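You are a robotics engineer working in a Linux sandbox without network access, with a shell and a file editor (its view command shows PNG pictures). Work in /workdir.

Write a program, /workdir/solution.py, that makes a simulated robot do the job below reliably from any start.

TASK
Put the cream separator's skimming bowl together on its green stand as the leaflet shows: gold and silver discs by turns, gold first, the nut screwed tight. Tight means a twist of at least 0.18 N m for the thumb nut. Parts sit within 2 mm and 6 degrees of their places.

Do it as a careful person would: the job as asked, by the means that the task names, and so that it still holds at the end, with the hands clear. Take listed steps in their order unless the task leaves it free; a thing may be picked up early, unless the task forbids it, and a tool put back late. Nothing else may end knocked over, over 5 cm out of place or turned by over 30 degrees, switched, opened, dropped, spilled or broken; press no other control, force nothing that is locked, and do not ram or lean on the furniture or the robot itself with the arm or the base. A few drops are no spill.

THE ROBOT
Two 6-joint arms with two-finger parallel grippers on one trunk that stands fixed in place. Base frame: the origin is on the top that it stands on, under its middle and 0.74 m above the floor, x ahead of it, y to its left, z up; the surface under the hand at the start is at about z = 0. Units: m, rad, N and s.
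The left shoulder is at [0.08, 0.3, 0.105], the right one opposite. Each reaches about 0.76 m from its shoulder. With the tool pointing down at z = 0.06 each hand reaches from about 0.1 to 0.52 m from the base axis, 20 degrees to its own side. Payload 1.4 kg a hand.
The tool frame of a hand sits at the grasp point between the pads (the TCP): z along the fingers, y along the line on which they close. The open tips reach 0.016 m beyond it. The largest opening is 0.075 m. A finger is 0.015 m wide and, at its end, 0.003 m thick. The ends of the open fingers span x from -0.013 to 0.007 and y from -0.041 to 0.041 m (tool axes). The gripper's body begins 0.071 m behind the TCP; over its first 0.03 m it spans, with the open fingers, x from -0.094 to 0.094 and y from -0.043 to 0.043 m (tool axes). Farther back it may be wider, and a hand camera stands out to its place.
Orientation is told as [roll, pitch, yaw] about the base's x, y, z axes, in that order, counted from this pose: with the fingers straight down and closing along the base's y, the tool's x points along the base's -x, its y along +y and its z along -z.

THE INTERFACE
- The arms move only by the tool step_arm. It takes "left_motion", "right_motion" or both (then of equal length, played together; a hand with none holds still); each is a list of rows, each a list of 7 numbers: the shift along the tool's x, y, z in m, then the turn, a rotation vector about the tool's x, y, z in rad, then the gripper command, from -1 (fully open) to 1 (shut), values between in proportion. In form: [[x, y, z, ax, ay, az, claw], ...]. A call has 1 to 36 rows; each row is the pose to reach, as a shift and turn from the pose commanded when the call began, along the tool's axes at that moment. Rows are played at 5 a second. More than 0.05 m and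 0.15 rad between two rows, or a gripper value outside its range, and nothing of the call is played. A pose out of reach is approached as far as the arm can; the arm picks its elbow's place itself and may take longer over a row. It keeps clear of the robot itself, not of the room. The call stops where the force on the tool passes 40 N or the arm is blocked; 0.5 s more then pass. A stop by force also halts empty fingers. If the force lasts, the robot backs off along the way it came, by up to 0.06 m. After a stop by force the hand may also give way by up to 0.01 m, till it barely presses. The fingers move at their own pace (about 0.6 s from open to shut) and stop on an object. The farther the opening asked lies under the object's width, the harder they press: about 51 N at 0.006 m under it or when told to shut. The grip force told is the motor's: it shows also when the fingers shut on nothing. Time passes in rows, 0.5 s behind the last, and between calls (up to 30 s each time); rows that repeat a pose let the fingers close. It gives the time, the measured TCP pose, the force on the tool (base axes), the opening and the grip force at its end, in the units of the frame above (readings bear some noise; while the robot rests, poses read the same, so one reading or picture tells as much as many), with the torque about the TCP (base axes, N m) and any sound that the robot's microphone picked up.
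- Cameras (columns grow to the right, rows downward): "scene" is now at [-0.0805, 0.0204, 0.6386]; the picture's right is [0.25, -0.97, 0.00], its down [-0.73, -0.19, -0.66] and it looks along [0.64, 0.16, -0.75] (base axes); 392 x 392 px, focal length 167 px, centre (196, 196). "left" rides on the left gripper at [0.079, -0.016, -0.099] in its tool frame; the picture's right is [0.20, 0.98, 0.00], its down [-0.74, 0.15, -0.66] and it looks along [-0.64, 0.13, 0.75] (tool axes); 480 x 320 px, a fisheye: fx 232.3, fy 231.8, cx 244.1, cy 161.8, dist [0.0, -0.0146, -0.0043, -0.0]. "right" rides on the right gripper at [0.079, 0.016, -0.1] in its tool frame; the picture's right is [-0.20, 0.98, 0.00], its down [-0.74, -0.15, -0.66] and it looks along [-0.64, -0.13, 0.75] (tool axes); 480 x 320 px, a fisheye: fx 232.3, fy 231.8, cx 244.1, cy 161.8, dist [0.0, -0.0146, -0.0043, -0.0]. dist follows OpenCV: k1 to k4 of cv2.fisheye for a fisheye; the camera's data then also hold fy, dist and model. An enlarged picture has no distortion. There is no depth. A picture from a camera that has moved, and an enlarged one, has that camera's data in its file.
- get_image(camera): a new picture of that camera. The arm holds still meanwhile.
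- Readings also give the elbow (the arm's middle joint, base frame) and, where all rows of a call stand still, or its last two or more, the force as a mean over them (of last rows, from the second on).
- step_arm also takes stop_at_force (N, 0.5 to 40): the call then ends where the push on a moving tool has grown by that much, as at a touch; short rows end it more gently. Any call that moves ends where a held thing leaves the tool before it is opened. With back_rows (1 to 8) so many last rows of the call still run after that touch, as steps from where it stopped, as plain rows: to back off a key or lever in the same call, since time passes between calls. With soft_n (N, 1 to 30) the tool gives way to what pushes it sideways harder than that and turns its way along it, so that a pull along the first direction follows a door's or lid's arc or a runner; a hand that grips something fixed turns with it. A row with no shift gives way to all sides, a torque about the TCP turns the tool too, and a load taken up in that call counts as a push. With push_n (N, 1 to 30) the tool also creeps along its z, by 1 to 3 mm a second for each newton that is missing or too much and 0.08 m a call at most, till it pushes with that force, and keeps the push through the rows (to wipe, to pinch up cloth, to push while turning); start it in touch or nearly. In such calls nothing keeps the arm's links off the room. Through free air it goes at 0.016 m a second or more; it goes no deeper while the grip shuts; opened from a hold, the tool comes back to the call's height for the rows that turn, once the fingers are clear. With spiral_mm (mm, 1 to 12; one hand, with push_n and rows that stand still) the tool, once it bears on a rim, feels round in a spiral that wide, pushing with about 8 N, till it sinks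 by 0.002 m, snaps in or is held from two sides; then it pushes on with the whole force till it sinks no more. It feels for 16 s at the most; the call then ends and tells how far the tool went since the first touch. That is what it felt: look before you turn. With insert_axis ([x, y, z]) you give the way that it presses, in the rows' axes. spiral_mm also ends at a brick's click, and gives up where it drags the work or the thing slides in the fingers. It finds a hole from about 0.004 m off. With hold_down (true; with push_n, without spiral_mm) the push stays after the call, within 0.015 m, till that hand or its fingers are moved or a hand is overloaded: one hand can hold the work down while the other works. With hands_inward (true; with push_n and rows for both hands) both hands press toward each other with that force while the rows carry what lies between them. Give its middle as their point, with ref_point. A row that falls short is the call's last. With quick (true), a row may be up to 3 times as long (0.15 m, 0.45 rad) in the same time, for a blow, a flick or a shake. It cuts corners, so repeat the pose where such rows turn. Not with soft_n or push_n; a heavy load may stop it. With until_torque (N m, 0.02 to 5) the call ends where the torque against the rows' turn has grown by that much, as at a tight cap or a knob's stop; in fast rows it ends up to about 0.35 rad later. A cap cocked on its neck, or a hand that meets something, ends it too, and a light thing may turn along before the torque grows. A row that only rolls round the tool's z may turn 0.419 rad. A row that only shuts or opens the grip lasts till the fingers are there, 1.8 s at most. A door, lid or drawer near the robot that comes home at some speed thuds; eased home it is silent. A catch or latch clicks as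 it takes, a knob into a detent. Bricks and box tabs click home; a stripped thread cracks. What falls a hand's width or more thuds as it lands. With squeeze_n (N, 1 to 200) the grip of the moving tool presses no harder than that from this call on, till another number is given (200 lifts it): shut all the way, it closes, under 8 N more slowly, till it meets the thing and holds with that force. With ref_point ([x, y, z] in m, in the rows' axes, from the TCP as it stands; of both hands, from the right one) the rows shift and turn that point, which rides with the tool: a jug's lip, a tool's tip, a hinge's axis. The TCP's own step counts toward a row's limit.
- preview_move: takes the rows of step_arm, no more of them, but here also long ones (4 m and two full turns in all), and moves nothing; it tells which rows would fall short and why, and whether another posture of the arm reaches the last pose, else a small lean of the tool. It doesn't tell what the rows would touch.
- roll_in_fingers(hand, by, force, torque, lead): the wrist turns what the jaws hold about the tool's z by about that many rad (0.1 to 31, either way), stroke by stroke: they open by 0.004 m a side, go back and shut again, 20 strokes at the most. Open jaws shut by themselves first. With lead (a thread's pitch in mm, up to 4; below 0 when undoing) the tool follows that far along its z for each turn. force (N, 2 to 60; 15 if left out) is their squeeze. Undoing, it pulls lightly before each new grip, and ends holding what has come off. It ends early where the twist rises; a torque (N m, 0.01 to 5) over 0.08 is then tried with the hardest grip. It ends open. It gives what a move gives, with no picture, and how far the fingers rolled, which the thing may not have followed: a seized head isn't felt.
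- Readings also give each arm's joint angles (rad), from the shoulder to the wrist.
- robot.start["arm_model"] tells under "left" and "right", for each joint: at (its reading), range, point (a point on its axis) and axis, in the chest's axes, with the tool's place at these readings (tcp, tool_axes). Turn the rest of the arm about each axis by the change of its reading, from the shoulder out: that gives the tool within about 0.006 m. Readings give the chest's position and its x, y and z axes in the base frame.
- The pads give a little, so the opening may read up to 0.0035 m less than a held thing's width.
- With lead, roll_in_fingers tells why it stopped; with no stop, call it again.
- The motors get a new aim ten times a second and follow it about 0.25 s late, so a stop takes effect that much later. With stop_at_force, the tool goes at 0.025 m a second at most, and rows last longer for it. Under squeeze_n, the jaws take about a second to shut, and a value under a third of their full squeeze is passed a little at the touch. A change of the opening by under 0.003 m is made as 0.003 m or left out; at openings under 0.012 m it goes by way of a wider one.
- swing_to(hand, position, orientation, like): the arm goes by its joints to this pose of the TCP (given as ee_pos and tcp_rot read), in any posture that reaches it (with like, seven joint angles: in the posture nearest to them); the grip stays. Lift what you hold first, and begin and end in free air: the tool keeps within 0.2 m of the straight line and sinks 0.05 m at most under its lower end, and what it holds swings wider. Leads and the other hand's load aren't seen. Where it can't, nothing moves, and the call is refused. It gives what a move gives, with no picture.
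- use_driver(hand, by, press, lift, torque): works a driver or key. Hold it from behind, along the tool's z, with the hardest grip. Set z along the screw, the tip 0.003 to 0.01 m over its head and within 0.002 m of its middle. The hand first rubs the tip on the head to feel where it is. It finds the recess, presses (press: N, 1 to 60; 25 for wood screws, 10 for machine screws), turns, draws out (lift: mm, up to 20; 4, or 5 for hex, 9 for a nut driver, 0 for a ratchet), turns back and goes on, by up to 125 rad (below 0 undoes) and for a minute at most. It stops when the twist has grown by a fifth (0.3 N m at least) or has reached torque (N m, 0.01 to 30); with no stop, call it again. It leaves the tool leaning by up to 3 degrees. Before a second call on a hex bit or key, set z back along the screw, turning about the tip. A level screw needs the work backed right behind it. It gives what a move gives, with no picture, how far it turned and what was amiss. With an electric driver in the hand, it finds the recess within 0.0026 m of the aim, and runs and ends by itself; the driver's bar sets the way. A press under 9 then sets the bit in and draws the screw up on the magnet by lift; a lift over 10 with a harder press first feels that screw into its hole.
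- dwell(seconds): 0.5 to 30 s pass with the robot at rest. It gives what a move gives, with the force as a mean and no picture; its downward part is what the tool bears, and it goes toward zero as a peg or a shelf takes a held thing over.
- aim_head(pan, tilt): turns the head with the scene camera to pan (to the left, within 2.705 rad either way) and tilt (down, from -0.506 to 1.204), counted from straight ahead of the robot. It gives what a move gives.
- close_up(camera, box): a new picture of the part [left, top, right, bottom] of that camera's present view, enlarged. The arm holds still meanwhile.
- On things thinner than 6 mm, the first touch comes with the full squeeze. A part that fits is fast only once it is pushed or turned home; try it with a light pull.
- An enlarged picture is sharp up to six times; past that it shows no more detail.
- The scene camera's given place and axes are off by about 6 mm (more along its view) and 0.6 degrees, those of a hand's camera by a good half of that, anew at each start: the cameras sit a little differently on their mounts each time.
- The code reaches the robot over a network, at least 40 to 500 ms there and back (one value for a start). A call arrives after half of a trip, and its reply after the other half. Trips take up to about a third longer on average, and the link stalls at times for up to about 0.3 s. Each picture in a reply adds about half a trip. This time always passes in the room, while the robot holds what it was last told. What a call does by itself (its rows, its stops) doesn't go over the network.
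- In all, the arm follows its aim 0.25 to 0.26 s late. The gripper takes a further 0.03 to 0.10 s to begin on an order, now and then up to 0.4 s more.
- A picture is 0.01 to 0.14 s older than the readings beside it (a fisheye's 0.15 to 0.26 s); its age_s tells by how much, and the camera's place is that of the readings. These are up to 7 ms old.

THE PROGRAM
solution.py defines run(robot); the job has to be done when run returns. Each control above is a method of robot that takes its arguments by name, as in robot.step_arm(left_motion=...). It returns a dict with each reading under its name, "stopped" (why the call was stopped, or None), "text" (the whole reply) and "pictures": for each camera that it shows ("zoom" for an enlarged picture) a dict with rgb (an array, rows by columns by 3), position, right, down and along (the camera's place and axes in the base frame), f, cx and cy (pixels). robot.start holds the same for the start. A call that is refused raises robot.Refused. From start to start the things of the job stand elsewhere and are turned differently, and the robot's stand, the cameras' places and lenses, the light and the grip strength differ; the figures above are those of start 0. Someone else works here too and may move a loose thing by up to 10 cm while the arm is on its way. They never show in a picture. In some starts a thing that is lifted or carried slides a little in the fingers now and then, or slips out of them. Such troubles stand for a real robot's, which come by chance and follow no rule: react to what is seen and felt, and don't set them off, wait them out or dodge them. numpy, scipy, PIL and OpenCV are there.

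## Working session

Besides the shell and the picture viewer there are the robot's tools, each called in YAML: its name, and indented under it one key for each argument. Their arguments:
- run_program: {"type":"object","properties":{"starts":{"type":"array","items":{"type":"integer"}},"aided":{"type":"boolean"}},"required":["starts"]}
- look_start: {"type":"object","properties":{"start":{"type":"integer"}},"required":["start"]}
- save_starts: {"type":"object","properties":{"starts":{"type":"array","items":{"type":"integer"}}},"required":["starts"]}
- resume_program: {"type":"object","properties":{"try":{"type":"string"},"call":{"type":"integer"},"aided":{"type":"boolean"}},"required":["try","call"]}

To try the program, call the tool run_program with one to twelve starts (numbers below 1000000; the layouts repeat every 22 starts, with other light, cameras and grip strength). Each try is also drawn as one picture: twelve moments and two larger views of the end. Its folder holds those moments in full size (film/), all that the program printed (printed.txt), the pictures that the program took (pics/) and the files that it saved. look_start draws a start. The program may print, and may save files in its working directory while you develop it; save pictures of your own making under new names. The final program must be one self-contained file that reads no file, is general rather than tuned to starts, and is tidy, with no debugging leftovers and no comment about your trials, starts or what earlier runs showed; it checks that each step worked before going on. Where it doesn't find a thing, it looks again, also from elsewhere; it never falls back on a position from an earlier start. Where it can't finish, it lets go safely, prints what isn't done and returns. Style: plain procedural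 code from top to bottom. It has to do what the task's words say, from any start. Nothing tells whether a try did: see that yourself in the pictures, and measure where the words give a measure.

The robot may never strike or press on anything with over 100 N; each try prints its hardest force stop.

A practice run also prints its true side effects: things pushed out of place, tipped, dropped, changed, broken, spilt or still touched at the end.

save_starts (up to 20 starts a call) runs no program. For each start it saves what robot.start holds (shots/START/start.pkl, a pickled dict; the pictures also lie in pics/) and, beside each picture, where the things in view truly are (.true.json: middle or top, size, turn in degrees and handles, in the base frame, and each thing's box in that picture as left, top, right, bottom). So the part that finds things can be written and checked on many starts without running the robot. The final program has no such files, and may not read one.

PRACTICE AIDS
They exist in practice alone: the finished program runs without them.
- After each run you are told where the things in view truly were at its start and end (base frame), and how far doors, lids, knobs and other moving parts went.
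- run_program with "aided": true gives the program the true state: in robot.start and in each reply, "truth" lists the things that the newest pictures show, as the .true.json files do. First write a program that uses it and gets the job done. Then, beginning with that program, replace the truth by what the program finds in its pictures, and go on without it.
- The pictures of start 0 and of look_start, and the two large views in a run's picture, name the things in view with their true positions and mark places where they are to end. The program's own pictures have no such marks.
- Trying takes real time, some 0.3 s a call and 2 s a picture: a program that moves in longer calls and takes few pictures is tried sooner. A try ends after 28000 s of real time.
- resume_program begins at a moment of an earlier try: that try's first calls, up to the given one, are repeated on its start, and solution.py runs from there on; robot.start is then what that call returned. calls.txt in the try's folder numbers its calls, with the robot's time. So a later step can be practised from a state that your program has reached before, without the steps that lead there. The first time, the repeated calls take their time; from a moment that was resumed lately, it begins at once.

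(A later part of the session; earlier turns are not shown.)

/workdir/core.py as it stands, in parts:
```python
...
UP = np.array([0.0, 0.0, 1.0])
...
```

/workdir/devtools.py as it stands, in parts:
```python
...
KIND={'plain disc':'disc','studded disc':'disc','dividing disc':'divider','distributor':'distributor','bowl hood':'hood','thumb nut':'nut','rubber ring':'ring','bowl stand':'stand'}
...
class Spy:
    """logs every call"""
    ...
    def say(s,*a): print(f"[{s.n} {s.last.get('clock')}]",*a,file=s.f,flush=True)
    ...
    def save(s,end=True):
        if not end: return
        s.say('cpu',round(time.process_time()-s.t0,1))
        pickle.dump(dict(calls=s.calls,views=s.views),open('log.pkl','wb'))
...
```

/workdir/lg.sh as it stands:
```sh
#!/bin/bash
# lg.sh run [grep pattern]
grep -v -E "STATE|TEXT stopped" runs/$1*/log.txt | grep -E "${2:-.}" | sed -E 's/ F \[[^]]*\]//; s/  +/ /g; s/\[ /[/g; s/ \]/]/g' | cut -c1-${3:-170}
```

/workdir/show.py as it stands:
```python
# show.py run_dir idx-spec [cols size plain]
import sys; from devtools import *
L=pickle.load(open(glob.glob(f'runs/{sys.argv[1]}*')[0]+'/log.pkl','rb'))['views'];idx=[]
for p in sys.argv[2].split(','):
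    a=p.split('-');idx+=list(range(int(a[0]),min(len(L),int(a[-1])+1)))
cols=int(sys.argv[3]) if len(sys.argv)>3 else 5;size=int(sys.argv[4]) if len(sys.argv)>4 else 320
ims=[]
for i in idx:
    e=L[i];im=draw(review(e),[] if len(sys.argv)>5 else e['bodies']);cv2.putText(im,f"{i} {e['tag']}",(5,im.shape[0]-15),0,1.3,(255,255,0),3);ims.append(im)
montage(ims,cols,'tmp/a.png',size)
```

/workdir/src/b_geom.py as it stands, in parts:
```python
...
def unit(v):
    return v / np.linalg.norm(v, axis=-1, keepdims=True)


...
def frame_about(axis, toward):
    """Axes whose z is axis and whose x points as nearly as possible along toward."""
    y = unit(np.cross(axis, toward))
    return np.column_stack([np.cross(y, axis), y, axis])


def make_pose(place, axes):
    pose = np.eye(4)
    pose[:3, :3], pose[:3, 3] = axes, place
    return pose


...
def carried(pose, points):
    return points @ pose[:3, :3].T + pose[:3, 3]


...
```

```bash
cd /workdir && cat > solution.py <<'E'
import sys; sys.path.insert(0,'/workdir')
from devtools import *
import traceback
def run(robot):
    spy=Spy(robot)
    try: core.run(spy)
    except Exception: spy.say(traceback.format_exc())
    spy.save()
E
cp solution.py tmp/sol_dev.py
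```

```text
(no output)
```

run_program:
  starts: [1,15]
  aided: true

```text
start 1: the program ran to its end; ended at 691 s after 349 calls; force stops 0; side effects: none; picture: runs/017_start1/film.png
truly, at the start (base frame, m): bowl stand middle [0.37, 0.042, 0.061], turned -94.0 degrees; rubber ring middle [0.215, -0.213, 0.02], turned -92.0 degrees; distributor middle [0.405, -0.207, 0.037], turned 120.0 degrees; studded disc middle [0.235, 0.294, 0.026], turned -90.0 degrees; plain disc middle [0.326, 0.205, 0.026], turned -50.0 degrees; studded disc middle [0.416, 0.206, 0.026], turned -10.0 degrees; plain disc middle [0.219, 0.152, 0.014], turned -20.0 degrees; studded disc middle [0.165, -0.066, 0.012], turned 172.0 degrees; plain disc middle [0.466, 0.296, 0.015], turned 180.0 degrees; studded disc middle [0.325, 0.295, 0.026], turned 150.0 degrees; plain disc middle [0.31, -0.081, 0.014], turned 174.0 degrees; dividing disc middle [0.398, -0.129, 0.033], turned -92.0 degrees; bowl hood middle [0.395, -0.292, 0.042], turned -79.0 degrees; thumb nut middle [0.298, -0.269, 0.015], turned 179.0 degrees; disc board middle [0.326, 0.25, 0.019], turned -90.0 degrees; hood board middle [0.305, -0.212, 0.019], turned -92.0 degrees
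truly, at the end (base frame, m): bowl stand middle [0.37, 0.042, 0.061], turned -94.0 degrees; studded disc middle [0.37, 0.042, 0.066], turned -170.0 degrees; plain disc middle [0.371, 0.043, 0.055], turned -71.0 degrees; studded disc middle [0.37, 0.043, 0.059], turned -35.0 degrees; plain disc middle [0.37, 0.042, 0.062], turned 32.0 degrees; plain disc middle [0.37, 0.042, 0.076], turned -176.0 degrees; studded disc middle [0.371, 0.042, 0.052], turned 110.0 degrees; bowl hood middle [0.371, 0.042, 0.074], turned -36.0 degrees; thumb nut middle [0.37, 0.042, 0.115], turned -168.0 degrees; green t-shirt middle [0.392, 0.518, 0.038], its own corners (two of the hem, then the upper outer ends) [[0.322, 0.519, 0.006], [0.379, 0.518, 0.005], [0.419, 0.424, 0.005], [0.332, 0.6, 0.009]], the middle of its top edge [0.484, 0.512, 0.006], 21% lying open; wash pan middle [0.385, 0.515, 0.038], turned -90.0 degrees; disc board middle [0.327, 0.251, 0.019], turned -89.0 degrees; hood board middle [0.305, -0.213, 0.019], turned -92.0 degrees
Trying again: the nut is not on its seat
Trying again: the nut does not lie as it did
Trying again: the nut does not lie as it did
Trying again: the nut does not lie as it did
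Trying again: the nut is not where it was
Trying again: the nut does not lie as it did
Stopped: the nut does not go on. Not on yet: nut

start 15: the program ran to its end; ended at 814 s after 406 calls; force stops 0; side effects: none; picture: runs/017_start15/film.png
truly, at the start (base frame, m): bowl stand middle [0.38, 0.044, 0.061], turned 104.0 degrees; rubber ring middle [0.273, -0.198, 0.02], turned -88.0 degrees; distributor middle [0.368, -0.195, 0.037], turned -88.0 degrees; studded disc middle [0.287, 0.303, 0.026], turned -90.0 degrees; plain disc middle [0.377, 0.213, 0.026], turned -50.0 degrees; studded disc middle [0.467, 0.213, 0.026], turned -10.0 degrees; plain disc middle [0.287, 0.213, 0.026], turned 30.0 degrees; studded disc middle [0.21, -0.119, 0.013], turned 23.0 degrees; plain disc middle [0.528, 0.301, 0.013], turned 35.0 degrees; studded disc middle [0.377, 0.303, 0.026], turned 150.0 degrees; plain disc middle [0.31, -0.092, 0.016], turned -168.0 degrees; dividing disc middle [0.443, -0.148, 0.023], turned -75.0 degrees; bowl hood middle [0.511, -0.298, 0.038], turned 63.0 degrees; thumb nut middle [0.371, -0.271, 0.015], turned -168.0 degrees; disc board middle [0.377, 0.258, 0.019], turned -90.0 degrees; hood board middle [0.363, -0.191, 0.019], turned -88.0 degrees
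truly, at the end (base frame, m): bowl stand middle [0.381, 0.044, 0.061], turned 104.0 degrees; studded disc middle [0.381, 0.045, 0.066], turned -167.0 degrees; plain disc middle [0.38, 0.045, 0.055], turned -75.0 degrees; studded disc middle [0.381, 0.045, 0.059], turned -37.0 degrees; plain disc middle [0.381, 0.045, 0.062], turned -10.0 degrees; plain disc middle [0.381, 0.045, 0.076], turned 6.0 degrees; studded disc middle [0.381, 0.045, 0.052], turned 109.0 degrees; bowl hood middle [0.381, 0.044, 0.074], turned 103.0 degrees; thumb nut middle [0.381, 0.044, 0.115], turned -151.0 degrees; green t-shirt middle [0.442, 0.518, 0.038], its own corners (two of the hem, then the upper outer ends) [[0.372, 0.519, 0.006], [0.429, 0.518, 0.005], [0.469, 0.424, 0.005], [0.382, 0.6, 0.009]], the middle of its top edge [0.534, 0.512, 0.006], 21% lying open; wash pan middle [0.435, 0.515, 0.038], turned -90.0 degrees; disc board middle [0.377, 0.258, 0.019], turned -90.0 degrees; hood board middle [0.363, -0.192, 0.019], turned -88.0 degrees
Trying again: the nut is not on its seat
Trying again: the nut is not where it was
Trying again: the nut is not where it was
Trying again: the nut is not where it was
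Trying again: the nut is not where it was
Trying again: the nut does not lie as it did
Stopped: the nut does not go on. Not on yet: nut
```

```bash
cd /workdir; ./lg.sh 017_start1/ "tips|PART|on stand|TROUBLE|stroke|tighten|STOP|wiggle|shut|cpu" 170 2>/dev/null | head -5; sed -i 's#runs/$1\*/log.txt#runs/$1/log.txt#' lg.sh; sed -i "s#glob.glob(f'runs/{sys.argv\[1\]}\*')\[0\]#f'runs/{sys.argv[1]}'#" show.py; ./lg.sh 017_start1 "tips|PART|on stand|TROUBLE|stroke|tighten|STOP|wiggle|cpu" 150 | head -75
```

```text
[1 0.0] v0 tips L score 89.4 shift [3.9 5.5 -0.9]
[3 3.0] v1 tips L score 96.3 shift [3.9 5.5 -0.8]
[5 6.6] v2 tips R score 97.3 shift [-2.6 -1.6 -1.8]
[7 9.7] v3 tips R score 94.6 shift [-2.6 -1.6 -1.7]
[15 14.4] PART L w74.9 g0 lag [1.3 1. 0.1] kind ring None foot [218.8 -207.6 17.] tilt 0.0 grip [-72.6 45. 0.5 -29.6] merit 3.3
[34 55.9] v11 on stand L ring 0.74 stand 0.80 foot [1. -0.5 -0.5] tilt [0. -0.] metal None
[34 55.9] PART L w14.8 g0 lag [-1.5 0.7 0.7] kind distributor None foot [411.4 -200.4 8.] tilt 0.0 grip [-54.9 40. 18. 0.] merit 1.8
[50 82.0] v16 on stand L distributor 0.77 stand 0.71 foot [0.5 -0.4 0.2] tilt [-0.4 0.3] metal None
[50 82.0] PART L w30.8 g0 lag [-0.8 1.2 0.6] kind disc gold foot [330.7 309.9 18.] tilt 0.0 grip [2.1 20. -5. 0.] merit 2.1
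[65 107.1] v21 on stand L disc 0.73 stand 0.79 foot [0.7 -0.6 -0.3] tilt [-0.6 0.3] metal gold
[65 107.1] PART L w64.2 g0 lag [-1.3 1.2 1.9] kind disc silver foot [332. 218.2 18.] tilt 0.0 grip [-16.7 20. -5. 0.] merit 2.1
[80 131.9] v26 on stand L disc 0.80 stand 0.76 foot [0.6 -0.2 0.] tilt [-0.2 0.1] metal silver
[80 131.9] PART L w63.8 g0 lag [-1.9 0.3 2.1] kind disc gold foot [423.7 219.6 18.] tilt 0.0 grip [-12.5 20. -5. 0.] merit 2.1
[95 155.2] v31 on stand L disc 0.76 stand 0.75 foot [0.4 -0.6 -0.7] tilt [-0.5 0.4] metal gold
[95 155.2] PART L w63.8 g0 lag [-1.2 1.1 -0.] kind disc silver foot [222.7 166.1 7.1] tilt 15.2 grip [-89.5 35. -5. 0.] merit 1.8
[110 180.8] v36 on stand L disc 0.81 stand 0.72 foot [1.1 -0.2 -0.4] tilt [0.6 -0.4] metal silver
[110 180.8] PART L w64.2 g0 lag [-0.5 1.5 2.4] kind disc gold foot [238.6 308.4 18.] tilt 0.0 grip [42.7 20. -5. 0.] merit 2.0
[125 206.0] v41 on stand L disc 0.73 stand 0.69 foot [0.8 -0.2 -0.6] tilt [0.5 -0.2] metal gold
[125 206.0] PART L w64.2 g0 lag [-1.2 0.6 1.6] kind disc silver foot [314.8 -75.5 6.7] tilt 14.4 grip [-55.8 20. 0. 0.] merit 1.5
[140 229.5] v46 on stand L disc 0.75 stand 0.72 foot [0.4 0.2 -0.5] tilt [0.1 -0.2] metal silver
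[140 229.5] PART L w63.8 g0 lag [-1.7 1.1 0.9] kind disc gold foot [167.9 -59.3 4.1] tilt 8.8 grip [-53.3 20. -3. 0.] merit 1.8
[155 252.7] v51 on stand L disc 0.71 stand 0.70 foot [0.7 0.1 -1.3] tilt [0.4 -0.6] metal gold
[155 252.7] PART L w64.2 g0 lag [-1.3 0.7 1.5] kind disc silver foot [474.4 312.8 6.6] tilt 14.3 grip [-48.2 20. -3. 0.] merit -1.8
[172 278.1] v57 on stand L disc 0.78 stand 0.69 foot [-0.3 -0. -1.] tilt [0.1 -0.3] metal silver
[172 278.1] PART L w63.5 g0 lag [-1.3 0.6 -0.7] kind divider None foot [405. -122.1 18.] tilt 0.0 grip [-0.7 50. 16. 0.] merit 1.3
[187 301.4] v62 on stand L divider 0.83 stand 0.61 foot [-0.3 0.7 -1.3] tilt [-0.1 0.] metal None
[187 301.4] PART R w74.9 g0 lag [0.9 -1.5 -0.1] kind hood None foot [400.6 -286.8 8.] tilt 0.0 grip [2.2 30. 14. 0.] merit 2.0
[205 335.0] wiggled R w61.9 g28 lag [3.8 2.8 2.5] err [0.7 1.8 3.5]
[208 337.6] v69 on stand R hood 0.85 stand 0.89 foot [0.4 0.4 -0.] tilt [0. -0.1] metal None
[208 337.6] PART L w36.9 g0 lag [1.2 1.4 0.] kind nut None foot [301.9 -263.8 8.] tilt 0.0 grip [-66.8 40. 3. 0.] merit 4.4
[224 372.5] v74 on stand L nut 0.89 stand 0.82 foot [0. 0.9 0.4] tilt [-0.1 0.1] metal None
[227 385.8] stroke L w29.3 g17 lag [4.6 -2.1 1.9] height 117.6 yaw -113.2 nut ([0.117, 0.131], -1.0, 0.06, 0.04)
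[230 399.0] stroke L w28.9 g18 lag [4.6 -2.1 1.8] height 116.9 yaw -113.2 nut ([0.117, 0.131], -152.0, 0.08, 0.04)
[233 412.2] stroke L w29.3 g18 lag [4.3 -2.3 3.] height 116.2 yaw -113.3 nut ([0.116, 0.13], 58.0, 0.04, 0.02)
[234 412.2] v75 on stand L nut 0.91 stand 0.82 foot [-0. 0.8 -0.] tilt [-0.1 -0.1] metal None
[237 425.3] stroke L w29.3 g17 lag [4.6 -1.7 2.1] height 115.4 yaw -113.5 nut ([0.115, 0.129], -93.0, 0.03, 0.03)
[240 438.4] stroke L w28.9 g18 lag [4.6 -2.2 1.3] height 114.7 yaw -113.3 nut ([0.114, 0.128], 117.0, 0.06, 0.01)
[243 451.8] stroke L w28.9 g18 lag [4.6 -1.8 1.5] height 114.0 yaw -113.2 nut ([0.114, 0.128], -34.0, 0.06, 0.04)
[246 465.1] stroke L w28.9 g18 lag [4.9 -1.7 1.8] height 113.2 yaw -113.2 nut ([0.113, 0.127], 175.0, 0.06, 0.01)
[249 477.8] stroke L w28.9 g18 lag [4.5 -2.1 1.5] height 112.5 yaw -113.3 nut ([0.112, 0.126], 23.0, 0.09, 0.0)
[250 477.8] v76 on stand L nut 0.90 stand 0.82 foot [0.2 1.4 0.2] tilt [-0.2 0.] metal None
[253 491.3] stroke L w28.5 g17 lag [4.6 -1.8 1.4] height 111.9 yaw -113.5 nut ([0.111, 0.126], -128.0, 0.07, 0.01)
[256 506.1] stroke L w28.5 g19 lag [4.8 -1.4 1.5] height 111.2 yaw -113.4 nut ([0.111, 0.125], 82.0, 0.07, 0.05)
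[259 519.2] stroke L w28.5 g19 lag [4.6 -1.9 1.3] height 110.5 yaw -113.5 nut ([0.11, 0.124], -69.0, 0.03, 0.02)
[262 532.1] stroke L w28.5 g19 lag [4.6 -2.1 2.2] height 109.8 yaw -113.2 nut ([0.109, 0.123], 142.0, 0.05, 0.06)
[265 546.5] stroke L w28.5 g19 lag [4.7 -1.6 1.3] height 109.0 yaw -113.3 nut ([0.109, 0.123], -8.0, 0.03, -0.02)
[266 546.5] v77 on stand L nut 0.82 stand 0.82 foot [0.1 0.8 -0.2] tilt [-0.3 0.3] metal None
[269 560.1] STOPPED stopped in row 21 (left hand): the torque grew by the amount asked; the commanded pose is now the measured one
[269 560.1] stroke L w28.9 g18 lag [0. -0. 0.] height 108.2 yaw -99.5 nut ([0.108, 0.122], -145.0, -0.24, 0.03)
[270 560.1] v78 on stand L nut 0.81 stand 0.81 foot [-0.3 1. 0.] tilt [-0.3 0.1] metal None
[273 570.0] STOPPED stopped in row 14 (left hand): the torque grew by the amount asked; the commanded pose is now the measured one
[273 570.0] tighten L w28.9 g53 lag [-0. 0. 0.] by 11.4 nut ([0.108, 0.122], -156.0, 0.04, -0.03)
[274 575.0] STOPPED stopped in row 16 (left hand): the torque grew by the amount asked; the commanded pose is now the measured one
[274 575.0] tighten L w28.9 g52 lag [0. -0. -0.] by 12.6 nut ([0.108, 0.122], -168.0, -0.03, 0.0)
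[277 577.4] v79 on stand L nut 0.77 stand 0.79 foot [-2.9 1.5 1.7] tilt [0. -0.2] metal None
[279 580.9] v80 on stand L nut 0.73 stand 0.84 foot [-2.6 -0.1 1.7] tilt [-0.3 -0.] metal None
[279 580.9] TROUBLE L w74.9 g0 lag [0.9 -2.1 1.4] text the nut is not on its seat
[289 589.5] PART L w74.9 g0 lag [6.3 1. -0.1] kind nut None foot [412.4 -124. 8.] tilt 0.0 grip [-10.3 45. 3. 0.] merit 3.4
[291 600.2] TROUBLE L w44.8 g0 lag [-2.8 -2.2 1.9] text the nut does not lie as it did
[301 611.3] PART R w73.0 g0 lag [0.5 -1. -0.2] kind nut None foot [412.3 -124. 8.] tilt 0.0 grip [-3.5 45. 3. 0.] merit 3.3
[303 619.5] TROUBLE R w44.8 g0 lag [2.5 -0.2 -0.4] text the nut does not lie as it did
[313 628.0] PART L w52.8 g0 lag [6.8 1.2 0.5] kind nut None foot [412.3 -124. 8.] tilt 0.0 grip [-10.3 45. 3. 0.] merit 2.8
[315 638.6] TROUBLE L w44.8 g0 lag [-1.2 -2.8 3.4] text the nut does not lie as it did
[325 649.7] PART R w52.8 g0 lag [0.4 -2. 0.] kind nut None foot [412.5 -124.1 8.] tilt 0.0 grip [-3.5 45. 3. 0.] merit 2.7
[327 657.9] TROUBLE R w44.8 g0 lag [2.4 -0.3 0.2] text the nut is not where it was
[337 667.3] PART L w52.8 g0 lag [6.6 1.5 0.5] kind nut None foot [412.3 -124. 8.] tilt 0.0 grip [-10.3 45. 3. 0.] merit 2.2
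[339 678.0] TROUBLE L w44.8 g0 lag [-2. -2.9 3.5] text the nut does not lie as it did
[349 689.2] cpu 53.2
```

```bash
cd /workdir && ./lg.sh 017_start15 "tips|PART|on stand|TROUBLE|tighten|STOP|wiggle|cpu" 150 | head -52
```

```text
[1 0.0] v0 tips L score 94.3 shift [0. 4.1 1.1]
[3 3.1] v1 tips L score 96.2 shift [0. 4.1 1.1]
[5 7.0] v2 tips R score 97.4 shift [-0.2 -2.1 -2.]
[7 10.2] v3 tips R score 97.4 shift [-0.3 -2.1 -2.]
[15 15.2] PART L w75.0 g0 lag [1.5 0.5 0.6] kind ring None foot [271.9 -190.7 17.] tilt 0.0 grip [-66.6 45. 0.5 -29.6] merit 3.3
[32 56.2] v10 on stand L ring 0.77 stand 0.80 foot [0.7 -0.2 -0.6] tilt [0.1 -0.1] metal None
[32 56.2] PART L w15.2 g0 lag [-1.4 0.3 0.3] kind distributor None foot [368.2 -187.9 8.] tilt 0.0 grip [-57.7 35. 18. 0.] merit 1.9
[48 83.9] v15 on stand L distributor 0.80 stand 0.72 foot [0.6 -0.4 0.4] tilt [-0.5 0.3] metal None
[48 83.9] PART L w30.8 g0 lag [-2. 0.9 1.3] kind disc gold foot [378. 318.5 18.] tilt 0.0 grip [3.3 25. -5. 0.] merit 2.1
[63 111.2] v20 on stand L disc 0.77 stand 0.77 foot [-0.6 1.1 0.2] tilt [-0.3 -0.2] metal gold
[63 111.2] PART L w64.0 g0 lag [-1.3 0.8 2.1] kind disc silver foot [378.5 227.1 18.] tilt 0.0 grip [-12.9 25. -5. 0.] merit 2.1
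[78 137.3] v25 on stand L disc 0.80 stand 0.74 foot [-1.3 0.7 0.4] tilt [-0. -0.3] metal silver
[78 137.3] PART L w63.6 g0 lag [-1.1 1.4 0.7] kind disc gold foot [468.7 226.8 18.] tilt 0.0 grip [-10.2 25. -5. 0.] merit 2.1
[93 164.1] v30 on stand L disc 0.67 stand 0.72 foot [1. 0.1 -0.4] tilt [0. 0.] metal gold
[93 164.1] PART L w64.0 g0 lag [-1.9 1.2 -0.1] kind disc silver foot [287.3 227.4 18.] tilt 0.0 grip [2.3 25. -5. 0.] merit 2.0
[108 190.2] v35 on stand L disc 0.76 stand 0.73 foot [-0.7 0.6 0.1] tilt [-0.2 0.] metal silver
[108 190.2] PART L w64.0 g0 lag [-0.8 1.2 1.3] kind disc gold foot [286.7 318.7 18.] tilt 0.0 grip [34.7 25. -5. 0.] merit 2.0
[125 219.8] v41 on stand L disc 0.67 stand 0.74 foot [-0.8 0.6 -0.6] tilt [0.4 -0.1] metal gold
[125 219.8] PART L w64.5 g0 lag [-1.7 0.2 1.] kind disc silver foot [310. -83.2 8.] tilt 0.0 grip [-26.9 15. 0. 0.] merit 1.1
[144 249.1] v48 on stand L disc 0.72 stand 0.75 foot [-0.4 0.1 -0.5] tilt [0.1 -0.1] metal silver
[144 249.1] PART L w64.5 g0 lag [-1.2 0.6 -1.] kind disc gold foot [209.5 -110. 5.3] tilt 11.4 grip [-10. 25. -3. 0.] merit 1.7
[159 273.7] v53 on stand L disc 0.70 stand 0.74 foot [-0.3 0.1 -1.7] tilt [0.3 -0.1] metal gold
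[159 273.7] PART L w64.2 g0 lag [-0.7 0.6 0.2] kind disc silver foot [530.5 316.3 5.2] tilt 11.0 grip [-8. 40. -5. 0.] merit -0.7
[176 301.8] v59 on stand L disc 0.74 stand 0.71 foot [-0.2 0.5 -1.5] tilt [-0.1 0.1] metal silver
[176 301.8] PART L w64.5 g0 lag [-1.2 0.7 -0.6] kind divider None foot [444.9 -139.7 8.] tilt 0.0 grip [-48.8 35. 16. 0.] merit 1.9
[191 326.1] v64 on stand L divider 0.84 stand 0.70 foot [-0.3 0.6 -1.8] tilt [0. 0.] metal None
[191 326.1] PART R w75.0 g0 lag [0.3 -1.1 -0.3] kind hood None foot [506.1 -289.3 5.8] tilt 10.7 grip [1.4 30. 14. 0.] merit 2.0
[211 361.7] v71 on stand R hood 0.84 stand 0.87 foot [0.9 -0.2 0.1] tilt [-0.3 -0.1] metal None
[211 361.7] PART R w73.3 g0 lag [-0.7 -0.8 1.2] kind nut None foot [370.8 -264.2 8.] tilt 0.0 grip [6.6 40. 3. 0.] merit 4.2
[225 388.3] v76 on stand R nut 0.80 stand 0.74 foot [-1.7 0.9 0.3] tilt [-0.6 0.3] metal None
[235 429.4] v77 on stand R nut 0.85 stand 0.75 foot [-1.4 0.7 0.] tilt [-0.7 0.3] metal None
[251 496.7] v78 on stand R nut 0.85 stand 0.76 foot [-1.8 0.8 0.1] tilt [-0.6 0.4] metal None
[267 565.0] v79 on stand R nut 0.89 stand 0.77 foot [-1.6 0.9 0.1] tilt [-0.7 0.] metal None
[276 607.0] STOPPED stopped in row 10 (right hand): the torque grew by the amount asked; the commanded pose is now the measured one
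[277 607.0] v80 on stand R nut 0.81 stand 0.73 foot [-1.1 -0.2 0.2] tilt [-0.9 -0.2] metal None
[280 617.4] STOPPED stopped in row 20 (right hand): the torque grew by the amount asked; the commanded pose is now the measured one
[280 617.4] tighten R w28.2 g53 lag [0. 0. 0.] by 17.2 nut ([0.108, 0.122], -149.0, -0.02, -0.1)
[281 620.1] STOPPED stopped in row 6 (right hand): the torque grew by the amount asked; the commanded pose is now the measured one
[281 620.1] tighten R w28.2 g53 lag [0. 0. 0.] by 2.9 nut ([0.108, 0.122], -151.0, 0.01, -0.01)
[284 622.7] v81 on stand R nut 0.76 stand 0.76 foot [-2.7 -1.4 1.5] tilt [0. 0.1] metal None
[286 626.5] v82 on stand R nut 0.81 stand 0.74 foot [-1.7 -1.6 1.6] tilt [-0.3 0.6] metal None
[286 626.5] TROUBLE R w75.0 g0 lag [1.4 0.5 2.4] text the nut is not on its seat
[306 654.5] PART L w37.2 g0 lag [1.7 0.1 -0.2] kind nut None foot [511.8 -34.6 0.] tilt 0.0 grip [3.5 45. 3. 0.] merit 0.7
[308 661.4] TROUBLE L w45.1 g0 lag [0.8 -3.3 2.7] text the nut is not where it was
[328 690.0] PART L w53.0 g0 lag [1.4 0.7 -0.1] kind nut None foot [590.4 -102.3 0.] tilt 0.0 grip [-37.2 50. 3. 0.] merit -0.3
[330 697.8] TROUBLE L w44.0 g0 lag [-5.5 7.4 -17.8] text the nut is not where it was
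[350 727.3] PART L w51.7 g0 lag [1.9 -0.3 0.5] kind nut None foot [356.1 -8.4 10.] tilt 0.0 grip [-6.2 30. 3. 0.] merit 4.4
[352 733.2] TROUBLE L w44.9 g0 lag [-1. -2. -2.3] text the nut is not where it was
[372 761.4] PART L w52.8 g0 lag [1.8 0.1 -0.3] kind nut None foot [355.5 -9.3 10.] tilt 0.0 grip [23.7 30. 3. 0.] merit 4.2
[374 767.4] TROUBLE L w46.9 g0 lag [-1.1 -1.6 -2.9] text the nut is not where it was
[394 795.4] PART R w75.0 g0 lag [-3.3 -1.2 0.6] kind nut None foot [355.9 -8.9 10.] tilt 0.0 grip [24.5 40. 3. 0.] merit 4.2
[396 801.6] TROUBLE R w45.1 g0 lag [0.7 2.1 2.1] text the nut does not lie as it did
```

```bash
cd /workdir && for r in 017_start1 017_start15; do ls -l --time-style=+%H:%M:%S -tr runs/$r/state*.pkl runs/$r/log.pkl | awk '{printf "%s %s; ", $6, $7}' | sed "s#runs/$r/##g"; echo; done; python show.py 017_start1 77-80 4 400; head -5 runs/017_start1/calls.txt
```

```text
18:48:03 state15.pkl; 18:51:33 state34.pkl; 18:54:00 state50.pkl; 18:56:06 state65.pkl; 18:58:04 state80.pkl; 18:59:49 state95.pkl; 19:01:45 state110.pkl; 19:04:06 state125.pkl; 19:06:09 state140.pkl; 19:07:54 state155.pkl; 19:10:03 state172.pkl; 19:11:59 state187.pkl; 19:16:07 state208.pkl; 20:10:02 state289.pkl; 20:11:37 state301.pkl; 20:12:48 state313.pkl; 20:14:26 state325.pkl; 20:15:43 state337.pkl; 20:17:10 log.pkl; 
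18:48:06 state15.pkl; 18:51:25 state32.pkl; 18:53:54 state48.pkl; 18:56:10 state63.pkl; 18:58:20 state78.pkl; 19:00:20 state93.pkl; 19:02:29 state108.pkl; 19:05:11 state125.pkl; 19:07:26 state144.pkl; 19:09:14 state159.pkl; 19:11:35 state176.pkl; 19:13:40 state191.pkl; 19:16:57 state211.pkl; 20:24:02 state306.pkl; 20:26:21 state328.pkl; 20:29:02 state350.pkl; 20:31:31 state372.pkl; 20:34:09 state394.pkl; 20:35:55 log.pkl; 
1 0.1 s close_up
2 3.0 s step_arm
3 3.1 s close_up
4 6.6 s step_arm
5 6.8 s close_up
```

View /workdir/tmp/a.png

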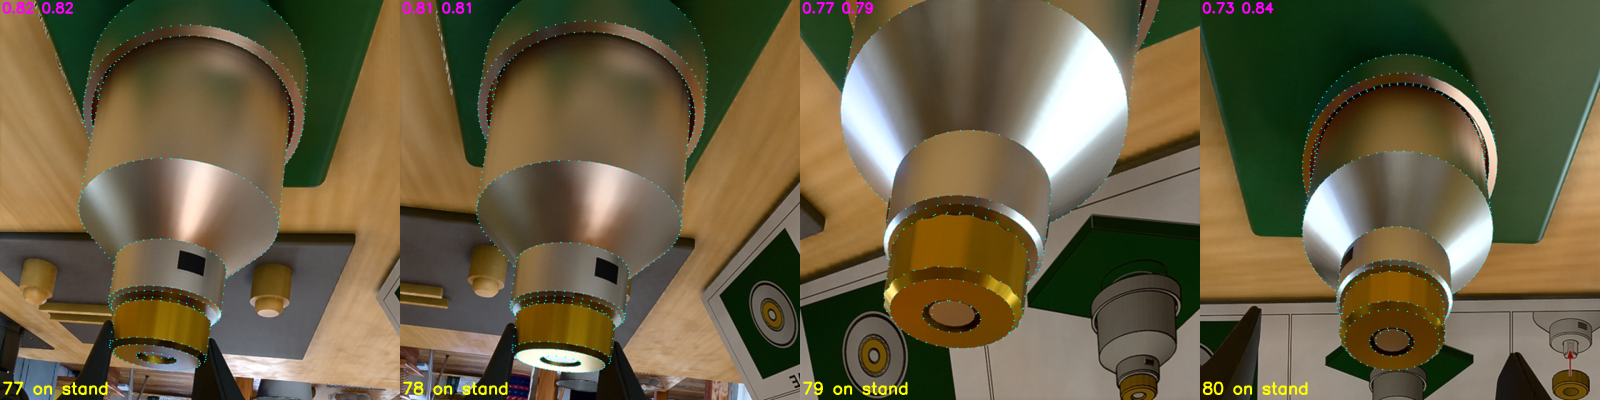

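```bash
cd /workdir
./lg.sh 017_start1 "." 170 | sed -n '/kind hood/,/stroke/p' | cut -c1-150; ./lg.sh 017_start15 "lowered|wiggled" 120; python - <<'E'
from devtools import *
for r in('017_start1','017_start15'):
    L=pickle.load(open(f'runs/{r}/log.pkl','rb'))['views']
    for i,e in enumerate(L):
        if e['tag']!='on stand':continue
        p,s=e['bodies'];P=np.linalg.inv(make_pose(s['foot'],frame_about(s['axis'],[1,0,0])));f=carried(P,p['foot']);ray=unit(f+UP*.007-carried(P,e['view']['eye']))
        t=-(f[:2]@ray[:2])/(ray[:2]@ray[:2]);g=f+t*ray
        tr=[o['foot_top_z'][0] for o in e['truth'] if KIND.get(o['name'])==p['kind'] and np.linalg.norm(np.array(o['centre'][:2])-s['foot'][:2])<.03]
        print(p['kind'][:4],np.round(f*1e3,1),'->',np.round(g*1e3,1),max(tr,default=0),end=' | ')
    print()
E
```

```text
[187 301.4] PART R w74.9 g0 lag [0.9 -1.5 -0.1] kind hood None foot [400.6 -286.8 8.] tilt 0.0 grip [2.2 30. 14. 0.] merit 2.0
[190 310.3] v63 sight R hood 0.81 d [-4.9 -5.5 -3.4] ax [1. 0.1]
[192 313.2] v64 sight R hood 0.89 d [-0. 0.2 -0.5] ax [0.1 -0.]
[192 313.2] miss R w74.9 g0 lag [0.6 -0.2 -0.3] miss [-1.2 0.3]
[193 315.1] down R w74.9 g0 lag [2.7 0.3 0.6] err [1.7 -0.5 -0.4 4.7 -1.7 3.7]
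[194 316.6] shut R w61.9 g27 lag [2.6 0.6 0.5]
[197 322.2] v65 both R hood 0.86 stand 0.77 d [-3.8 -2.9 5.5] ax [0.3 -1.8]
[197 322.2] line up R w61.9 g27 lag [4.3 4. 4.8] miss [0.6 4.8 133.1] tilt [0.5 1.3] foot [7.3 0.1 29.7]
[199 324.4] v66 both R hood 0.85 stand 0.78 d [0.3 2.9 0.5] ax [0.1 -1.5]
[199 324.4] line up R w61.9 g27 lag [3.4 4. 6.2] miss [-2.000e-01 -1.000e-01 1.262e+02] tilt [0.6 1.1] foot [7.3 0.1 29.8]
[201 327.2] v67 both R hood 0.82 stand 0.80 d [0.1 4. 0.5] ax [-0.5 -1.5]
[201 327.2] line up R w61.9 g28 lag [4.5 4.5 6.2] miss [0. -1.6 83.2] tilt [0.3 0.5] foot [7.5 0.1 29.9]
[203 329.4] v68 both R hood 0.82 stand 0.80 d [1. 2.2 0.2] ax [-0.4 -1.3]
[203 329.4] line up R w61.9 g28 lag [4.4 4.5 6.1] miss [-0.5 0.3 84.6] tilt [-0.1 0.3] foot [7.4 0.1 29.9]
[204 332.1] lowered R w61.9 g27 lag [4.1 4. 1.] err [0.4 0.7 5.1]
[205 335.0] wiggled R w61.9 g28 lag [3.8 2.8 2.5] err [0.7 1.8 3.5]
[208 337.6] v69 on stand R hood 0.85 stand 0.89 foot [0.4 0.4 -0.] tilt [0. -0.1] metal None
[208 337.6] PART L w36.9 g0 lag [1.2 1.4 0.] kind nut None foot [301.9 -263.8 8.] tilt 0.0 grip [-66.8 40. 3. 0.] merit 4.4
[212 353.6] v70 sight L nut 0.91 d [9.2 -1.5 6.4] ax [-0.1 1.1]
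[214 356.2] v71 sight L nut 0.79 d [-0. -0.2 -0.4] ax [-0. 0.9]
[214 356.2] miss L w44.8 g0 lag [0.5 -1.8 1.8] miss [0. -0.5]
[215 357.8] down L w44.8 g0 lag [0.9 -1.1 -0.2] err [-1.4 -0.7 -1. 0. -4.2 -2.]
[216 359.5] shut L w29.3 g18 lag [0.8 -1.4 1.3]
[219 364.8] v72 both L nut 0.86 stand 0.76 d [-0.1 -0.6 -1.3] ax [0.3 0.2]
[219 364.8] line up L w29.3 g18 lag [2.4 -2.2 3.8] miss [-1.9 0.3 129.] tilt [0.3 -0.5] foot [5.8 -0.4 19.3]
[221 366.9] v73 both L nut 0.86 stand 0.75 d [-0. -1.8 1.8] ax [0.1 0.3]
[221 366.9] line up L w29.3 g18 lag [2.3 -1.8 2.7] miss [-0.6 1. 126.3] tilt [0. -0.3] foot [5.7 -0.3 19.3]
[224 372.5] v74 on stand L nut 0.89 stand 0.82 foot [0. 0.9 0.4] tilt [-0.1 0.1] metal None
[226 380.5] shut L w29.3 g17 lag [3.5 -2. 0.2]
[227 385.8] stroke L w29.3 g17 lag [4.6 -2.1 1.9] height 117.6 yaw -113.2 nut ([0.117, 0.131], -1.0, 0.06, 0.04)
[29 53.4] lowered L w3.3 g17 lag [1.4 -0.4 -0.3] err [0.8 -0.5 1.1]
[44 78.5] lowered L w19.8 g22 lag [2. -1.8 2.8] err [0.7 -0.5 -0.1]
[45 81.1] lowered L w19.8 g21 lag [1.6 -1.4 0.1] err [1.3 -1. 2.8]
[60 108.4] lowered L w53.0 g16 lag [2.1 -1.1 -0.4] err [-1.2 0.1 0.]
[75 134.6] lowered L w52.6 g16 lag [1.8 -1.9 -0.2] err [-0.1 0.2 0.8]
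[90 161.3] lowered L w53.0 g16 lag [0.1 0.2 -0.8] err [1.5 -1.2 1.]
[105 187.5] lowered L w53.0 g16 lag [1.2 -1.7 -1.7] err [-0.2 0.2 0.7]
[122 217.0] lowered L w52.4 g16 lag [1.1 -1.5 -1.1] err [0.5 -0.2 1.5]
[141 246.3] lowered L w51.5 g16 lag [1.6 -1.1 0.1] err [-0.9 -0.1 -0.3]
[156 270.8] lowered L w52.1 g16 lag [2.2 -1.8 0.7] err [-0.4 0.4 -0.]
[173 299.0] lowered L w51.5 g16 lag [1.6 -1.6 -0.7] err [0.5 -0.3 0.8]
[188 323.3] lowered L w26.2 g16 lag [1.6 -1.5 -1.2] err [0.2 -0.1 2.2]
[208 359.0] lowered R w62.3 g31 lag [3.8 3.9 2.1] err [1.1 0.7 4.1]
ring [ 1.  -0.5 35.5] -> [ 0.2  0.2 36.1] 0.036 | dist [ 0.5 -0.4 41.2] -> [-0.1 -0.1 41.8] 0.041 | disc [ 0.7 -0.6 43.7] -> [-0.1 -0.2 44.7] 0.044 | disc [ 0.6 -0.2 47.7] -> [ 0.   0.  48.3] 0.048 | disc [ 0.4 -0.6 50.6] -> [-0.2 -0.4 51.3] 0.051 | disc [ 1.1 -0.2 54.6] -> [ 0.1  0.3 55.3] 0.054 | disc [ 0.8 -0.2 58. ] -> [ 0.1  0.1 58.9] 0.058 | disc [ 0.4  0.2 61.8] -> [ 0.1  0.3 62. ] 0.061 | disc [ 0.7  0.1 64.6] -> [ 0.2  0.4 65.2] 0.064 | disc [-0.3 -0.  68.6] -> [-0.1 -0.1 68.3] 0.068 | divi [-0.3  0.7 71.9] -> [ 0.2  0.4 71.6] 0.071 | hood [ 0.4  0.4 41. ] -> [-0.   0.  41.4] 0.041 | nut [  0.    0.9 118.4] -> [ -0.2   0.  118.1] 0.118 | nut [ -0.    0.8 116.1] -> [-2.000e-01  1.000e-01  1.159e+02] 0.116 | nut [  0.2   1.4 112.7] -> [ -0.2   0.  112.2] 0.112 | nut [1.000e-01 8.000e-01 1.089e+02] -> [-1.000e-01  0.000e+00  1.086e+02] 0.109 | nut [ -0.3   1.  108.2] -> [ -0.2  -0.  108. ] 0.108 | nut [ -2.9   1.5 109.7] -> [ -0.2  -0.3 107.6] 0.108 | nut [-2.600e+00 -1.000e-01  1.097e+02] -> [ -0.   -0.2 107.4] 0.108 | 
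ring [ 0.7 -0.2 35.4] -> [ 0.2  0.2 35.7] 0.036 | dist [ 0.6 -0.4 41.4] -> [-0. -0. 42.] 0.041 | disc [-0.6  1.1 44.2] -> [ 0.3  0.6 43.2] 0.044 | disc [-1.3  0.7 48. ] -> [ 0.   0.1 46.7] 0.048 | disc [ 1.   0.1 50.9] -> [ 0.2  0.4 51.6] 0.051 | disc [-0.7  0.6 55. ] -> [ 0.1  0.2 54.2] 0.055 | disc [-0.8  0.6 58. ] -> [ 0.1  0.2 57. ] 0.058 | disc [-0.4  0.1 61.8] -> [-0.  -0.1 61.3] 0.061 | disc [-0.3  0.1 64.2] -> [-0.  -0.  63.9] 0.065 | disc [-0.2  0.5 68.1] -> [ 0.2  0.3 67.8] 0.068 | divi [-0.3  0.6 71.4] -> [ 0.2  0.4 71. ] 0.072 | hood [ 0.9 -0.2 41.1] -> [ 0.5 -0.6 41.7] 0.041 | nut [ -1.7   0.9 118.3] -> [-0.000e+00 -1.000e-01  1.178e+02] 0.118 | nut [ -1.4   0.7 116.3] -> [-0.000e+00 -1.000e-01  1.159e+02] 0.116 | nut [ -1.8   0.8 113. ] -> [-1.000e-01 -2.000e-01  1.125e+02] 0.113 | nut [ -1.6   0.9 109.6] -> [ -0.   -0.  109.2] 0.109 | nut [ -1.1  -0.2 108.2] -> [ -0.5   0.4 108. ] 0.108 | nut [ -2.7  -1.4 109.5] -> [ -0.3   0.5 107.6] 0.108 | nut [ -1.7  -1.6 109.6] -> [ -0.7   0.4 107.7] 0.108 | 
```

```bash
cd /workdir && for r in 013_start2 012_start2 012_start7 010_start2; do [ -f runs/$r/log.txt ] && { echo $r; ./lg.sh $r "w6[12]" 130 | grep -E "lowered|wiggle|line up" | tail -4; }; done; python - <<'E'
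import pickle
for r in('017_start1','017_start15'):
    C=pickle.load(open(f'runs/{r}/log.pkl','rb'))['calls']
    for i in range(200,209) if r[-2:]=='t1' else range(203,212):
        n,k,o=C[i]
        if n=='step_arm': print(i+1,len(k['right_motion']),o['right_ee_pos'],o['right_contact_force'],o['right_wrist_torque'])
        else: print(i+1,[(t['centre'],t['tilt'],t['foot_top_z']) for t in o['truth'] if t['name']=='bowl hood'])
E
```

```text
013_start2
[41 63.3] line up R w62.1 g30 lag [4.1 3.5 5.7] miss [-1.8 -1.9 119.2] tilt [0.7 1.5] foot [10.4 -0.1 29.7]
[43 65.7] line up R w62.1 g30 lag [4.3 4.1 6.3] miss [-1.6 -1.9 82.2] tilt [0.5 0.5] foot [10.4 -0.1 29.7]
[45 67.6] line up R w62.1 g30 lag [4.7 4.7 7.2] miss [-0.6 -1. 82.9] tilt [0.3 0.3] foot [10.3 -0.1 29.7]
[46 69.9] lowered R w62.1 g30 lag [5.9 5.4 4.3] err [-1.2 -0.8 2.3]
012_start2
012_start7
010_start2
[47 61.5] line up R w61.6 g27 lag [4. 3.3 5.6] miss [-1.6 -1.1] z 81.9 tilt [0.8 0.8] foot [8.5 -0.2 25.8]
[49 63.5] line up R w61.6 g28 lag [3. 3.6 3.] miss [1.4 -0.2] z 85.3 tilt [-0.4 -0.2] foot [8.6 -0.2 25.8]
[51 65.4] line up R w61.6 g28 lag [2.6 2.7 1.9] miss [0.3 0.8] z 83.7 tilt [-0.1 -0.2] foot [8.5 -0.2 25.8]
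[52 68.2] lowered R w61.6 g27 lag [4.4 4. 4.] err [2.7 0.3 1. 0.4 10. 0.4]
201 [([0.369, 0.039, 0.117], 1, [0.083, 0.151])]
202 5 [0.3665, 0.0339, 0.1161] [4.8, 4.1, -0.4] [-0.06, 0.1, 0.01]
203 [([0.369, 0.041, 0.118], 0, [0.084, 0.152])]
204 8 [0.3678, 0.034, 0.0773] [-0.8, -0.1, 0.1] [-0.09, 0.05, 0.04]
205 11 [0.3681, 0.0352, 0.0758] [1.1, 1.0, -1.3] [0.02, 0.06, 0.03]
206 1 [0.3692, 0.0365, 0.0763] [-1.7, -2.8, -1.1] [-0.04, 0.05, 0.07]
207 4 [0.3749, 0.0417, 0.1219] [1.0, 0.0, -1.3] [0.06, -0.03, 0.03]
208 [([0.37, 0.042, 0.075], 0, [0.041, 0.108])]
209 25 [0.2332, -0.496, 0.1981] [2.3, -2.3, 2.9] [0.07, 0.06, 0.02]
204 5 [0.3683, 0.0465, 0.1675] [0.0, -0.6, -5.7] [-0.04, 0.05, 0.08]
205 [([0.377, 0.043, 0.16], 1, [0.126, 0.195])]
206 8 [0.3696, 0.0474, 0.1244] [-0.7, -0.8, -4.3] [-0.02, 0.05, 0.05]
207 [([0.379, 0.043, 0.118], 1, [0.083, 0.152])]
208 8 [0.371, 0.0481, 0.0848] [1.5, 0.6, -0.5] [-0.06, 0.02, 0.03]
209 1 [0.3731, 0.0499, 0.0863] [-3.5, -4.4, -2.3] [-0.04, 0.01, 0.03]
210 4 [0.3781, 0.0553, 0.132] [-0.7, -0.6, -2.5] [0.06, -0.05, 0.02]
211 [([0.381, 0.044, 0.075], 0, [0.041, 0.108])]
212 18 [0.3735, -0.2643, 0.0811] [-0.7, -1.3, 1.8] [0.01, 0.07, 0.07]
```

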